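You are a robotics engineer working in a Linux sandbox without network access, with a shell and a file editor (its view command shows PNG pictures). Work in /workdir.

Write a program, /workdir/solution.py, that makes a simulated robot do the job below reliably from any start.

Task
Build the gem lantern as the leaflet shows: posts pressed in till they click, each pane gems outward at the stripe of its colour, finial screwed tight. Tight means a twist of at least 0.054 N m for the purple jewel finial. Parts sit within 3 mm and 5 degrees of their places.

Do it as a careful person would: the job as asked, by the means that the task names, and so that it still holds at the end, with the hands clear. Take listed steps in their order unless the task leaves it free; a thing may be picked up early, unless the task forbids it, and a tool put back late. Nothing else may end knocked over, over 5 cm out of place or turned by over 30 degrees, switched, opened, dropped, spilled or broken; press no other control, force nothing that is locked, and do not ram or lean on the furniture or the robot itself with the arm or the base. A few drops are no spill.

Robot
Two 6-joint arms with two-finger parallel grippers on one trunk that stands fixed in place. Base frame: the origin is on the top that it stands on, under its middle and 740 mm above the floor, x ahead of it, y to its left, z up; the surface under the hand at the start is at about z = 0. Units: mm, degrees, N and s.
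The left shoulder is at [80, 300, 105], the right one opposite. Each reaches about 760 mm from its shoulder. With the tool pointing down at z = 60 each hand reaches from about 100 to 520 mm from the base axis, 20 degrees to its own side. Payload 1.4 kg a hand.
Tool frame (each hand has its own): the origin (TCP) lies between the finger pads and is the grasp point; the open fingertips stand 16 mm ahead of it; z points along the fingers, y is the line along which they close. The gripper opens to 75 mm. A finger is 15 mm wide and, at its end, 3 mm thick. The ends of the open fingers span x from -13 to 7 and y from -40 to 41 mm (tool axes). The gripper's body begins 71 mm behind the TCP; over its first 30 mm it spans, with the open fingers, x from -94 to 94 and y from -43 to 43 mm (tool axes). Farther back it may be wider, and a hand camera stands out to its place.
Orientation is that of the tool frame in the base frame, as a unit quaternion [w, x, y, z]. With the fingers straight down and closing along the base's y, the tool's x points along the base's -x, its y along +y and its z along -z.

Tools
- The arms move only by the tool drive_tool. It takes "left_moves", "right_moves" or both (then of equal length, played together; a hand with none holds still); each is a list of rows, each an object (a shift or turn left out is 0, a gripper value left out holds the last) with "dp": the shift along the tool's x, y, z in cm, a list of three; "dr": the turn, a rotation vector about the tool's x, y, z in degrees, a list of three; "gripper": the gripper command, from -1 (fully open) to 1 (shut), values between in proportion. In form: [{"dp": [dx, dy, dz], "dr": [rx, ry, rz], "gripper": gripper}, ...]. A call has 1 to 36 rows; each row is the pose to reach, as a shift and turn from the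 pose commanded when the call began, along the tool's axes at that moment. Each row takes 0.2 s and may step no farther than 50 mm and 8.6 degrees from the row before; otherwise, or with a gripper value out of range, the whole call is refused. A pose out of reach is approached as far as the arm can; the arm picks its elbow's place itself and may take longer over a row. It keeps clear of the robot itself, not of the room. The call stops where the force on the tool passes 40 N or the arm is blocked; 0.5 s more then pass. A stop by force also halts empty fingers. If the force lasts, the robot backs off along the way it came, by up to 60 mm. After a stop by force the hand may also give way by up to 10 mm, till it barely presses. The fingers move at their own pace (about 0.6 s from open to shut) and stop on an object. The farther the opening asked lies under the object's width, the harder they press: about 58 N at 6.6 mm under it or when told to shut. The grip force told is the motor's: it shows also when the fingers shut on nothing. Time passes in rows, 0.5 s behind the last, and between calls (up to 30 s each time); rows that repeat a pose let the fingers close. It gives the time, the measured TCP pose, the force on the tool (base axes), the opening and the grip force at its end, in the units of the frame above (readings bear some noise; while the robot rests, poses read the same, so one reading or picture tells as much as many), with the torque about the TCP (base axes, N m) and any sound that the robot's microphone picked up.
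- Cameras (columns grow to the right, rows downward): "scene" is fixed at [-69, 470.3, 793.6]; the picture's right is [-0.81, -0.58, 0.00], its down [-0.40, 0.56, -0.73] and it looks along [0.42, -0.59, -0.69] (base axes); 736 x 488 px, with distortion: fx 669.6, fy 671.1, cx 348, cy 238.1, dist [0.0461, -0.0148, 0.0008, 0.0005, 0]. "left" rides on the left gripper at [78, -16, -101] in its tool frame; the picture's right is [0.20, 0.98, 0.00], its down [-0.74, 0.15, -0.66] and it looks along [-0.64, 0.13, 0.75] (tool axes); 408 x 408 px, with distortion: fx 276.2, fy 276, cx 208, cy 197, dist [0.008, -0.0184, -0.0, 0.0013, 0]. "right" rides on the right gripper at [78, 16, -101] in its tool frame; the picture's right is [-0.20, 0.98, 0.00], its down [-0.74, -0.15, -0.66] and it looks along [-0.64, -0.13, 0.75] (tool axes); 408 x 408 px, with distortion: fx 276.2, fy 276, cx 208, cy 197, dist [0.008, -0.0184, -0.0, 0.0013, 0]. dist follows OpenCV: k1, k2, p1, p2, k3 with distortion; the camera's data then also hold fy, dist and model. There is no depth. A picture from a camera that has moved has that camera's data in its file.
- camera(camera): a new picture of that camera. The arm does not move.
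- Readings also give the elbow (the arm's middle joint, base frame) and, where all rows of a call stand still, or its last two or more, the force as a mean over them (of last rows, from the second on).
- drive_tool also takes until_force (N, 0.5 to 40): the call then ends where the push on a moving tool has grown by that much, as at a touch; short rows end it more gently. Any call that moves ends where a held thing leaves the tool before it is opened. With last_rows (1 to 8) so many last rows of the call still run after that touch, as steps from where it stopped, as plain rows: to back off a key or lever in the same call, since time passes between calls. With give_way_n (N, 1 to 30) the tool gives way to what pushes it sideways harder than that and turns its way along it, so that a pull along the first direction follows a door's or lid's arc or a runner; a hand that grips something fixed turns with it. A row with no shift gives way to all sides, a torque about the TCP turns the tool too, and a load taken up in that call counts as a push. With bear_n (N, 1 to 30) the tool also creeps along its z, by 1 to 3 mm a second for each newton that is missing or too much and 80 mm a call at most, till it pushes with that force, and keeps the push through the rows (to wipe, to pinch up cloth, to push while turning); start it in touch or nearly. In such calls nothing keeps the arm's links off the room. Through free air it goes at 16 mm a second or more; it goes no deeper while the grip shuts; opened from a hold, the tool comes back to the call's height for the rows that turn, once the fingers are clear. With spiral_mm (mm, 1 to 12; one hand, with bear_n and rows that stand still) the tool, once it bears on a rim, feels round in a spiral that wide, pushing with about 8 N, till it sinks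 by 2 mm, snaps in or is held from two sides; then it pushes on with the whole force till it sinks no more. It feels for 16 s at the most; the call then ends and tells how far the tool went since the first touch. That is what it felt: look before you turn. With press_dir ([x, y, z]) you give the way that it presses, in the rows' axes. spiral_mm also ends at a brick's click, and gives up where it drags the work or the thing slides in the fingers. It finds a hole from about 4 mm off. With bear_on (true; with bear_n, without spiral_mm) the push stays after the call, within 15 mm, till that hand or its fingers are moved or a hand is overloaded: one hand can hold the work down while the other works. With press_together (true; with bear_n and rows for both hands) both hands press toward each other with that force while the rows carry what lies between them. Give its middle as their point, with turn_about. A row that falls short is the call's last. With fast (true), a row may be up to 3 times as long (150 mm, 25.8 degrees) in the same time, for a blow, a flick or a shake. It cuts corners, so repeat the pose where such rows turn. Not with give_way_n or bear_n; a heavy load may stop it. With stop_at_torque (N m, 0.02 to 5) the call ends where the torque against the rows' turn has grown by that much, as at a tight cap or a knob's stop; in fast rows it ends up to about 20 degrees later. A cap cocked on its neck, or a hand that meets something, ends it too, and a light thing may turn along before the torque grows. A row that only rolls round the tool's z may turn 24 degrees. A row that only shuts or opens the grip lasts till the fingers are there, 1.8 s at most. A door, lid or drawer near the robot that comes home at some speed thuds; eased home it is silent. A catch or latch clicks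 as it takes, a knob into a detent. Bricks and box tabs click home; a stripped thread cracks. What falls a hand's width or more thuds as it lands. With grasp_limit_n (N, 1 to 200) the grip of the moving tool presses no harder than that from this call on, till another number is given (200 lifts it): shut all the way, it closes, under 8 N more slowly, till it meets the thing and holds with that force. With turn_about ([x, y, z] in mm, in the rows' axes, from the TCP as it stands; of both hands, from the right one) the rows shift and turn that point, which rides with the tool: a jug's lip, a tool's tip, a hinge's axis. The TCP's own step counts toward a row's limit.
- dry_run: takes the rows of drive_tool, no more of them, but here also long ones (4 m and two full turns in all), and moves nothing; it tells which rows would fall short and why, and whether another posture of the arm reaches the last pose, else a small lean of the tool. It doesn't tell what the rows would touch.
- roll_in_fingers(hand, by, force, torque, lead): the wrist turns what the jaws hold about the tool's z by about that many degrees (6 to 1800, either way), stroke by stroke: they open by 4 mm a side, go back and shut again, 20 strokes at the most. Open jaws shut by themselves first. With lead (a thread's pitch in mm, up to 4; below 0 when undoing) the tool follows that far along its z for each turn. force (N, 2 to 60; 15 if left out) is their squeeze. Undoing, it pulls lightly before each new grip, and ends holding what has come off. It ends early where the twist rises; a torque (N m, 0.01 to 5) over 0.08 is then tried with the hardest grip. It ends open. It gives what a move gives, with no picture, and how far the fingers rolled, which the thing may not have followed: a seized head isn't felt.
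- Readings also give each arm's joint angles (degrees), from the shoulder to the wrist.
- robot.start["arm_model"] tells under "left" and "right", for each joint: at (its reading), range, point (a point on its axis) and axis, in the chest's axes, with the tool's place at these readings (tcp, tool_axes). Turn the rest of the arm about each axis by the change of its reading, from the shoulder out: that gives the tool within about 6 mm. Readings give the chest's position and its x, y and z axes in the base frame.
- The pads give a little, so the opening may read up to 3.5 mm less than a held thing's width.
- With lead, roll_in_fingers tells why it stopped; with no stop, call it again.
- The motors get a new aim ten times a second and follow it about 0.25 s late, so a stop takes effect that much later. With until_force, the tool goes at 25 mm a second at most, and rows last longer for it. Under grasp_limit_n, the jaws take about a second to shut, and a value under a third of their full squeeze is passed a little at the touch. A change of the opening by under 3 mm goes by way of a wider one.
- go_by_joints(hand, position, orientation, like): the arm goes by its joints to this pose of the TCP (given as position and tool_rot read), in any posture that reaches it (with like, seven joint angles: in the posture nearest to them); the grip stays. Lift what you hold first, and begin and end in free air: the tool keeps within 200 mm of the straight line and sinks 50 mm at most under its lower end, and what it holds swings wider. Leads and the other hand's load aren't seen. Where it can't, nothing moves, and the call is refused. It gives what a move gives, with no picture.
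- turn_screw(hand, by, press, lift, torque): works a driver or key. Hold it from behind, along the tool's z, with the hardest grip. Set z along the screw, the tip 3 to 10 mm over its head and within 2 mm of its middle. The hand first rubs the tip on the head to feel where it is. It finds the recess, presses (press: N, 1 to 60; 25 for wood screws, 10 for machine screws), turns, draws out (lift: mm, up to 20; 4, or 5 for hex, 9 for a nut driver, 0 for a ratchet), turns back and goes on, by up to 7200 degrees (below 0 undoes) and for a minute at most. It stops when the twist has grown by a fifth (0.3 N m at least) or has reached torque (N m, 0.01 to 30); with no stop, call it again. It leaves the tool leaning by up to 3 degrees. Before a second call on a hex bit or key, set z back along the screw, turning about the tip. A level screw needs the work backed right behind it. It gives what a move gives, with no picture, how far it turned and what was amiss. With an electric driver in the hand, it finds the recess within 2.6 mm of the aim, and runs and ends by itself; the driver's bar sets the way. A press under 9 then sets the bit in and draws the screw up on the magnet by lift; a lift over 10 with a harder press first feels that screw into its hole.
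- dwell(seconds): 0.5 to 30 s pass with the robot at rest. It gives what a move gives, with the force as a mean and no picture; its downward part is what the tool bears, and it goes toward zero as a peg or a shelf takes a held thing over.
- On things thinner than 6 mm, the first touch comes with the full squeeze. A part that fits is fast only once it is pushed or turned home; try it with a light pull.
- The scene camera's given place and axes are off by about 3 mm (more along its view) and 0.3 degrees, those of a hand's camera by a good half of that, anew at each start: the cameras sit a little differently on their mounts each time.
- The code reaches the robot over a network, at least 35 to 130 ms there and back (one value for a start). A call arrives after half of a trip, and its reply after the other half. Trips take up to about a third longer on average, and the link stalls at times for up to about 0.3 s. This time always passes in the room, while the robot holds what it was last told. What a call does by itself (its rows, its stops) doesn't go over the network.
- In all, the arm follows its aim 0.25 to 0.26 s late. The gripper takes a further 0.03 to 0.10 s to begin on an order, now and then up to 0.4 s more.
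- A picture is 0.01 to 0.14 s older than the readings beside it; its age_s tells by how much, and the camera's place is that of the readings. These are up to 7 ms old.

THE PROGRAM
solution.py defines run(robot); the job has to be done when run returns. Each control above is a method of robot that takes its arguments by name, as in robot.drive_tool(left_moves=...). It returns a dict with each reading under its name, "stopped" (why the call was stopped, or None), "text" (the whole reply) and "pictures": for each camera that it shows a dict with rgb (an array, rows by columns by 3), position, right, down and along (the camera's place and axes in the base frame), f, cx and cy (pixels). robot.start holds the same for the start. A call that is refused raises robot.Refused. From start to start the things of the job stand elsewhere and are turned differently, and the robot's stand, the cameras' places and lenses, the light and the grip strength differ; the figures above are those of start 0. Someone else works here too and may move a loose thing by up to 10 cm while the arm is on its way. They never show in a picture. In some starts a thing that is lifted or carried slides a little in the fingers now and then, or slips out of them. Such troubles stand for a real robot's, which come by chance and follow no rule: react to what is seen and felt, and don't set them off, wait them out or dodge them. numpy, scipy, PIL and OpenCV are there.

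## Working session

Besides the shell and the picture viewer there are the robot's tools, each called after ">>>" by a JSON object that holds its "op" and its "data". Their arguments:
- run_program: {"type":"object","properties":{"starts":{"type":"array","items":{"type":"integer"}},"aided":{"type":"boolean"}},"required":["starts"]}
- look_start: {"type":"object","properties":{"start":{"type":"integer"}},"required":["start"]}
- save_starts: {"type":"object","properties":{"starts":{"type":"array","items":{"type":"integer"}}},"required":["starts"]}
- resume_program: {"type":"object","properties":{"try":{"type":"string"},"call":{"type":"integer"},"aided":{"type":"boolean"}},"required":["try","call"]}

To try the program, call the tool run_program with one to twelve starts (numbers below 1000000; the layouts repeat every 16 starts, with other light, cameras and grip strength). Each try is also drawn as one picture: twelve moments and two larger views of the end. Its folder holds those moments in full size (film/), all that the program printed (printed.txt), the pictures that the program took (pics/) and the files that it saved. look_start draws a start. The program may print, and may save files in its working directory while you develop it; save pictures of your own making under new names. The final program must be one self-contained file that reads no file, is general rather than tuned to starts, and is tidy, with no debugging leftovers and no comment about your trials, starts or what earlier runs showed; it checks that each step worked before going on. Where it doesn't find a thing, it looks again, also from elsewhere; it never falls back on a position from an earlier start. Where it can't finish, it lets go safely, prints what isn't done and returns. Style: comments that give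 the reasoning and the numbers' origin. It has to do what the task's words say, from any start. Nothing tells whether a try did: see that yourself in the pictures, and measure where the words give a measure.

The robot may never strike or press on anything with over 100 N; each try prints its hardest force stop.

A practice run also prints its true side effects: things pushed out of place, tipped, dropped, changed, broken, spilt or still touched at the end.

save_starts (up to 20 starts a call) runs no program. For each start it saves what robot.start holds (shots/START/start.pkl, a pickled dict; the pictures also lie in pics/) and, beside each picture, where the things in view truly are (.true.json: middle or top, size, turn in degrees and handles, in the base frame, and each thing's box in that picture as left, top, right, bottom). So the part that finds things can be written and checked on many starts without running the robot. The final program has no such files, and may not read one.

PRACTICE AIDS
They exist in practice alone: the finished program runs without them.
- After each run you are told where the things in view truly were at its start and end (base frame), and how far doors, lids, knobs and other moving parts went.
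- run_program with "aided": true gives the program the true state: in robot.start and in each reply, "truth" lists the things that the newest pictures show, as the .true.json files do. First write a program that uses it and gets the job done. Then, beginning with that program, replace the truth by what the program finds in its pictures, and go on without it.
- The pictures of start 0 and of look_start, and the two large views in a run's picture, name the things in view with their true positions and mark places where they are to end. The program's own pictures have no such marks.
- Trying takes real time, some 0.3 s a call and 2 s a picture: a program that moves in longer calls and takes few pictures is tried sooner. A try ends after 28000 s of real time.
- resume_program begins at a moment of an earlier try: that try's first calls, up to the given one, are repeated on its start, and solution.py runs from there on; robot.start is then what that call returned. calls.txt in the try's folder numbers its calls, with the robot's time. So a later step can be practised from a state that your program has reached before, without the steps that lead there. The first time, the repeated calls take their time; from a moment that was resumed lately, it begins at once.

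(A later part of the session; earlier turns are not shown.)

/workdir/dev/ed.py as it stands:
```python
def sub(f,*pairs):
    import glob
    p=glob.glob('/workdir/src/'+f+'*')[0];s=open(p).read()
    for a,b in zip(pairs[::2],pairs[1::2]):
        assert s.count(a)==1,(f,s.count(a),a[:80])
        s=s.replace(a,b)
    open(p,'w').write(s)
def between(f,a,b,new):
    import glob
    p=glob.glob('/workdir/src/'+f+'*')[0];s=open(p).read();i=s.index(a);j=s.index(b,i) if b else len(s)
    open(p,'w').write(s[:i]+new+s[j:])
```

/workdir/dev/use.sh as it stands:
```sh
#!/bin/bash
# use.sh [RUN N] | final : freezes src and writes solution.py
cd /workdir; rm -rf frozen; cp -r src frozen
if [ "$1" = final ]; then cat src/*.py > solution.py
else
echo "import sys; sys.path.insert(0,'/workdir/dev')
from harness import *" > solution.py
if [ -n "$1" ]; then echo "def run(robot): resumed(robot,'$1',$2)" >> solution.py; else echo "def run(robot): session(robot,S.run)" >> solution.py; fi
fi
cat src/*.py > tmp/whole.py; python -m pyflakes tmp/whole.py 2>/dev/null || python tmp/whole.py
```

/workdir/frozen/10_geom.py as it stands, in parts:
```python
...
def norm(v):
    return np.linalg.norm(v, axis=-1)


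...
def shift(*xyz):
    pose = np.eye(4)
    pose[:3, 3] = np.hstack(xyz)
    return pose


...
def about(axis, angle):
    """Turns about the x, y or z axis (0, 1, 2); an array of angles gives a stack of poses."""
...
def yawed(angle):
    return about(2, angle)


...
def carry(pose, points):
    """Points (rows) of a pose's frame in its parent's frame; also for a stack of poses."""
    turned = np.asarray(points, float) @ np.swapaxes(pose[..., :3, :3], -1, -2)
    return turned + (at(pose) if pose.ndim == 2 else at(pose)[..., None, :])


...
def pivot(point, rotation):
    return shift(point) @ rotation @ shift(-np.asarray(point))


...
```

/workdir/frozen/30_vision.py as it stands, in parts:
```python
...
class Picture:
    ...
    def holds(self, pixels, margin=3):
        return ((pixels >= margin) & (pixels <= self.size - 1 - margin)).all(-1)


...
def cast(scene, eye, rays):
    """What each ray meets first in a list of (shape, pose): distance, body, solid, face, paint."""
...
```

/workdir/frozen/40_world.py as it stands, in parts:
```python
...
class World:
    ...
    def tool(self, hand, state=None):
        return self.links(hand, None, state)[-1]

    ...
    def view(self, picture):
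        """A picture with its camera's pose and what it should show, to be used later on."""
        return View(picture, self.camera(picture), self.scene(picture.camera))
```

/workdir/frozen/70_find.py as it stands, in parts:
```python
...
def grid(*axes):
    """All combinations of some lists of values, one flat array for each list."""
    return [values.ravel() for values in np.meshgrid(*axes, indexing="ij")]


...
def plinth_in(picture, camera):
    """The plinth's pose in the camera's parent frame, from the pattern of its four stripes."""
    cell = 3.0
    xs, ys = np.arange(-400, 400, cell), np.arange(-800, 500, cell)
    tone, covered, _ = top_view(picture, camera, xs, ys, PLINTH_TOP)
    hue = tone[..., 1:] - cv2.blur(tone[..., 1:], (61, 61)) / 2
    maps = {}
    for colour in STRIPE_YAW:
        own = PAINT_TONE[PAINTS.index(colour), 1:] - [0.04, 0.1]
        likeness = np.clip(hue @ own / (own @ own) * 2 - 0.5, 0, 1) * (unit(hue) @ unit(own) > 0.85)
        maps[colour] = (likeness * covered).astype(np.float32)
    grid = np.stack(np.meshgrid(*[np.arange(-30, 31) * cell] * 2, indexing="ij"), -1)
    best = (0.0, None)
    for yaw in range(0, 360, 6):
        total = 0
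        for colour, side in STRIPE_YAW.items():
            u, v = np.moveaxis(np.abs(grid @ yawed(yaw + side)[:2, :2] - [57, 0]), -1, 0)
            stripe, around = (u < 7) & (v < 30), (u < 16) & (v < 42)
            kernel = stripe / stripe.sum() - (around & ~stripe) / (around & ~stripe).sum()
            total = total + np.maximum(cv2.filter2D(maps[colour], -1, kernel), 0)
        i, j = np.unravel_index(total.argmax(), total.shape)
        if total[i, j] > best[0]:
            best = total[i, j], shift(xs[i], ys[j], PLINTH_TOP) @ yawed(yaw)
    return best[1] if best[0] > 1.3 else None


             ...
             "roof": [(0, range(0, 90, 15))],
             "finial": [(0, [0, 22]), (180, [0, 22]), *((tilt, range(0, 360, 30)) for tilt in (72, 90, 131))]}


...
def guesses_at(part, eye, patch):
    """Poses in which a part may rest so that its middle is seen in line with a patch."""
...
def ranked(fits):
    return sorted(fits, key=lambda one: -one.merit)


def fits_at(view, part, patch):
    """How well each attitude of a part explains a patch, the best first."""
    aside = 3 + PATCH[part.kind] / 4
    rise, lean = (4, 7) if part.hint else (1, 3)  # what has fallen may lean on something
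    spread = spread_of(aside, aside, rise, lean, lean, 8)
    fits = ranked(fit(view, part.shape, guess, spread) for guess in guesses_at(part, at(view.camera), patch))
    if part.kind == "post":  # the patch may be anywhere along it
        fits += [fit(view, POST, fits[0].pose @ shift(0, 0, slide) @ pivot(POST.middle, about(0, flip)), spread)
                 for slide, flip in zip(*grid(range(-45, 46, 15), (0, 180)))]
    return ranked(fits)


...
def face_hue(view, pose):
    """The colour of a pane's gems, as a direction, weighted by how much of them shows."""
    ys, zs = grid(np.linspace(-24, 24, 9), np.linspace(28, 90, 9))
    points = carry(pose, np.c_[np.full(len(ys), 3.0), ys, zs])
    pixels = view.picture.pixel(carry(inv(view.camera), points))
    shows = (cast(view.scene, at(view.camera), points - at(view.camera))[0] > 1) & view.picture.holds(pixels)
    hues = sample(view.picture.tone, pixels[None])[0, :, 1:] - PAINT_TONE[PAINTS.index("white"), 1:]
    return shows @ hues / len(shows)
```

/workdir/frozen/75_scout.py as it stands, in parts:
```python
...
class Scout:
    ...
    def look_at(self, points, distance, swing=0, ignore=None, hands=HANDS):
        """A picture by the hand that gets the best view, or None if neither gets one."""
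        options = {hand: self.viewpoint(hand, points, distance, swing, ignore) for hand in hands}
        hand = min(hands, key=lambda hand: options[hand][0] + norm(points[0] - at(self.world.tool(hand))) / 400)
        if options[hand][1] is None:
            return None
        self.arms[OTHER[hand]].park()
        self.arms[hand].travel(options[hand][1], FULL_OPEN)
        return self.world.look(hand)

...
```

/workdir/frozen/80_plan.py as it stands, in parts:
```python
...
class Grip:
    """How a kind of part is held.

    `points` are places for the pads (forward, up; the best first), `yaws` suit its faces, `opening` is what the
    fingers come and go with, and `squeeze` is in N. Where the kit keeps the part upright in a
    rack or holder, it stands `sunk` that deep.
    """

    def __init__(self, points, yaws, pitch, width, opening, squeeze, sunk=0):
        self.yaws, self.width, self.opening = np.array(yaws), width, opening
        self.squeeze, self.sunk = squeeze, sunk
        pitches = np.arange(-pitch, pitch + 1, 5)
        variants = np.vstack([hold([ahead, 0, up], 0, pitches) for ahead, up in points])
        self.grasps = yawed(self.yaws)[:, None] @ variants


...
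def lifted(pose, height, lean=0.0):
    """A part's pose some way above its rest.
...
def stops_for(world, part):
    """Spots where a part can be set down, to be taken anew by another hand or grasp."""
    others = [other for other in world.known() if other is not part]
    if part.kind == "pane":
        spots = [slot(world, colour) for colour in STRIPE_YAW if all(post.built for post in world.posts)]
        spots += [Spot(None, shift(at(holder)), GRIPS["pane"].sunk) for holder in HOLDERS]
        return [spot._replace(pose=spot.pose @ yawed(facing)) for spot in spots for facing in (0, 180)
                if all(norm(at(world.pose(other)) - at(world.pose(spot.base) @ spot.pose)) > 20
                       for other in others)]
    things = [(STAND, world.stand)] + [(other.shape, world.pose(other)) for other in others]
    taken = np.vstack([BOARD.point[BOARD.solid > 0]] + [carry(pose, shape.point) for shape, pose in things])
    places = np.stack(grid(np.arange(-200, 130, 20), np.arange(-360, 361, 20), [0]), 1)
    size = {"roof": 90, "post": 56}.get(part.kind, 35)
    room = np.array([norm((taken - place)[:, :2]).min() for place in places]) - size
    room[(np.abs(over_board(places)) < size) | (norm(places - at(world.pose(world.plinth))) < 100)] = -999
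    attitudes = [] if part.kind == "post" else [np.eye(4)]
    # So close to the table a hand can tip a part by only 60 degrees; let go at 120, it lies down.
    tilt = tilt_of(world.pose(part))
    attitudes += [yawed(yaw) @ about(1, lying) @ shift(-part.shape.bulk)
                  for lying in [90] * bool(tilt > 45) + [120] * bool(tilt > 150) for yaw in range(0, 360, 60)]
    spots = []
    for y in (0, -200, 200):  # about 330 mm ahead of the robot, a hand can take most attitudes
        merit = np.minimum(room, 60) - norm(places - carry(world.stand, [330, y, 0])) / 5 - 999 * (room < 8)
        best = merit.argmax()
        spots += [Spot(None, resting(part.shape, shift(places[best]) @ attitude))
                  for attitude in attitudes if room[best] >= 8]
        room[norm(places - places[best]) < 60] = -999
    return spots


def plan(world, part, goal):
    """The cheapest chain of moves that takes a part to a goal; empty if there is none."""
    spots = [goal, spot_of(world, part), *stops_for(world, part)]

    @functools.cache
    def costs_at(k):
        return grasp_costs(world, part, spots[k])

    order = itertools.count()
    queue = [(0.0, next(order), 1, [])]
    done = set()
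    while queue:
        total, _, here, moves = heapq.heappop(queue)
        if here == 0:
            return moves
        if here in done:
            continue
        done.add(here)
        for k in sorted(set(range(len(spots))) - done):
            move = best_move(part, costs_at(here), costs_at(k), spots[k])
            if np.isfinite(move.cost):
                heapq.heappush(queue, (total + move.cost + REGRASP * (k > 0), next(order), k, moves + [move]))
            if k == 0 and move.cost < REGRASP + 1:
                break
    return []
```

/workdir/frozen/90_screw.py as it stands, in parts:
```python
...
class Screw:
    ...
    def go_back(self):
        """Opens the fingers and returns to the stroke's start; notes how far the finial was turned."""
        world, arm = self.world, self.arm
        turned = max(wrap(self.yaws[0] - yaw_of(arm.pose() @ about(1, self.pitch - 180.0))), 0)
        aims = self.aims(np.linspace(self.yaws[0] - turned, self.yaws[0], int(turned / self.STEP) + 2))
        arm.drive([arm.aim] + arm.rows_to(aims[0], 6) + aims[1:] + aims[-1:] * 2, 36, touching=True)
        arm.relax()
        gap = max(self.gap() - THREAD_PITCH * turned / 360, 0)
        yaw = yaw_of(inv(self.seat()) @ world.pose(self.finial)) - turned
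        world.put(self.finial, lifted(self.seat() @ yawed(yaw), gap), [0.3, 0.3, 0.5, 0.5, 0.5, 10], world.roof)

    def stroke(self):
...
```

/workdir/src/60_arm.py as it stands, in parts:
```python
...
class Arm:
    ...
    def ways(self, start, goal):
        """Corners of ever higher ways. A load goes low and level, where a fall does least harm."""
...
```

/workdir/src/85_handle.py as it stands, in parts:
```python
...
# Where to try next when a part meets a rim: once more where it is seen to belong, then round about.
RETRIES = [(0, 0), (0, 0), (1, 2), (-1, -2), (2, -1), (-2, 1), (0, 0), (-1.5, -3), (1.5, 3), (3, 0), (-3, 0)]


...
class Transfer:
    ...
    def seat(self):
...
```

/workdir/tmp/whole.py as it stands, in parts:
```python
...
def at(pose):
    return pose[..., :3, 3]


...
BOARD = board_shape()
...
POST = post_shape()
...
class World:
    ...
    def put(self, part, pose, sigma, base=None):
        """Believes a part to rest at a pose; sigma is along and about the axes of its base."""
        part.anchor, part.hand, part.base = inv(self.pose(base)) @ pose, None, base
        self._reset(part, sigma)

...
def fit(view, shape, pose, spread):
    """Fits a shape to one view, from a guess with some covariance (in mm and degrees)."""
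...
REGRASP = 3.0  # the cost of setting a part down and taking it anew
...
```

```bash
cd /workdir && awk 'length>108{print FILENAME":"FNR": "length}' src/*.py; python -m pyflakes tmp/whole.py; python -m pycodestyle --max-line-length=110 tmp/whole.py 2>&1 | head; python - <<'E'
import ast,re
src=open('/workdir/tmp/whole.py').read();t=ast.parse(src)
names=set()
for n in ast.walk(t):
    if isinstance(n,(ast.FunctionDef,ast.ClassDef)): names.add(n.name)
    if isinstance(n,ast.Attribute) and isinstance(n.ctx,ast.Store): names.add(n.attr)
for n in t.body:
    if isinstance(n,ast.Assign):
        for x in ast.walk(n):
            if isinstance(x,ast.Name) and isinstance(x.ctx,ast.Store): names.add(x.id)
print('unused',[n for n in names if len(re.findall(r'\b'+n+r'\b',src))<2])
print('long',[(n.name,n.end_lineno-n.lineno) for n in ast.walk(t) if isinstance(n,ast.FunctionDef) and n.end_lineno-n.lineno>30])
E
grep -nE "#.*(start|trial|run|earlier|try|tried|seen in)" src/*.py | cut -c1-160; python --version
```

```text
src/70_find.py:49: 110
src/70_find.py:180: 109
src/70_find.py:182: 112
src/70_find.py:197: 109
src/75_scout.py:39: 112
src/80_plan.py:6: 112
src/80_plan.py:131: 110
src/80_plan.py:163: 110
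src/85_handle.py:4: 109
src/90_screw.py:72: 112
python3.13: No module named pycodestyle
unused []
long [('patches_in', 36), ('__init__', 37), ('__init__', 31), ('measure', 38)]
src/10_geom.py:86:# Link lengths, as they follow from the points and axes in robot.start["arm_model"].
src/85_handle.py:3:# Where to try next when a part meets a rim: once more where it is seen to belong, then round about.
Python 3.13.15
python3.13: No module named pyflakes
```

```bash
cd /workdir/dev && python - <<'E'
from ed import *
sub('70','''             "finial": [(0, [0, 22]), (180, [0, 22]), *((tilt, range(0, 360, 30)) for tilt in (72, 90, 131))]}''',
'''             "finial": [(0, [0, 22]), (180, [0, 22]),
                        *((tilt, range(0, 360, 30)) for tilt in (72, 90, 131))]}''',
'''    fits = ranked(fit(view, part.shape, guess, spread) for guess in guesses_at(part, at(view.camera), patch))
''','''    guesses = guesses_at(part, at(view.camera), patch)
    fits = ranked(fit(view, part.shape, guess, spread) for guess in guesses)
''',
'''        fits += [fit(view, POST, fits[0].pose @ shift(0, 0, slide) @ pivot(POST.middle, about(0, flip)), spread)
                 for slide, flip in zip(*grid(range(-45, 46, 15), (0, 180)))]
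''','''        guesses = [fits[0].pose @ shift(0, 0, slide) @ pivot(POST.middle, about(0, flip))
                   for slide, flip in zip(*grid(range(-45, 46, 15), (0, 180)))]
        fits += [fit(view, POST, guess, spread) for guess in guesses]
''',
'''    shows = (cast(view.scene, at(view.camera), points - at(view.camera))[0] > 1) & view.picture.holds(pixels)
''','''    eye = at(view.camera)
    shows = (cast(view.scene, eye, points - eye)[0] > 1) & view.picture.holds(pixels)
''',
'''    grid = np.stack(np.meshgrid(*[np.arange(-30, 31) * cell] * 2, indexing="ij"), -1)''',
'''    window = np.stack(np.meshgrid(*[np.arange(-30, 31) * cell] * 2, indexing="ij"), -1)''',
'np.abs(grid @ yawed','np.abs(window @ yawed')
sub('75','''        hand = min(hands, key=lambda hand: options[hand][0] + norm(points[0] - at(self.world.tool(hand))) / 400)
''','''        ways = {hand: norm(points[0] - at(self.world.tool(hand))) for hand in hands}
        hand = min(hands, key=lambda hand: options[hand][0] + ways[hand] / 400)
''')
sub('80','''    `points` are places for the pads (forward, up; the best first), `yaws` suit its faces, `opening` is what the
    fingers come and go with, and `squeeze` is in N. Where the kit keeps the part upright in a
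    rack or holder, it stands `sunk` that deep.
''','''    `points` are places for the pads (forward, up; the best first), `yaws` suit its faces, `opening`
    is what the fingers come and go with, and `squeeze` is in N. Where the kit keeps the part upright
    in a rack or holder, it stands `sunk` that deep.
''','''    taken = np.vstack([BOARD.point[BOARD.solid > 0]] + [carry(pose, shape.point) for shape, pose in things])
''','''    taken = np.vstack([BOARD.point[BOARD.solid > 0], *(carry(pose, shape.point) for shape, pose in things)])
''','''    attitudes += [yawed(yaw) @ about(1, lying) @ shift(-part.shape.bulk)
                  for lying in [90] * bool(tilt > 45) + [120] * bool(tilt > 150) for yaw in range(0, 360, 60)]
''','''    attitudes += [yawed(yaw) @ about(1, lying) @ shift(-part.shape.bulk)
                  for lying, least in ((90, 45), (120, 150)) if tilt > least for yaw in range(0, 360, 60)]
''','''                heapq.heappush(queue, (total + move.cost + REGRASP * (k > 0), next(order), k, moves + [move]))
''','''                cost = total + move.cost + REGRASP * (k > 0)
                heapq.heappush(queue, (cost, next(order), k, moves + [move]))
''')
sub('85','''RETRIES = [(0, 0), (0, 0), (1, 2), (-1, -2), (2, -1), (-2, 1), (0, 0), (-1.5, -3), (1.5, 3), (3, 0), (-3, 0)]''',
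'''RETRIES = [(0, 0), (0, 0), (1, 2), (-1, -2), (2, -1), (-2, 1),
           (0, 0), (-1.5, -3), (1.5, 3), (3, 0), (-3, 0)]''')
sub('90','''        world.put(self.finial, lifted(self.seat() @ yawed(yaw), gap), [0.3, 0.3, 0.5, 0.5, 0.5, 10], world.roof)
''','''        pose = lifted(self.seat() @ yawed(yaw), gap)
        world.put(self.finial, pose, [0.3, 0.3, 0.5, 0.5, 0.5, 10], world.roof)
''')
E
cd .. && dev/use.sh && cat solution.py
```

```text
import sys; sys.path.insert(0,'/workdir/dev')
from harness import *
def run(robot): session(robot,S.run)
```

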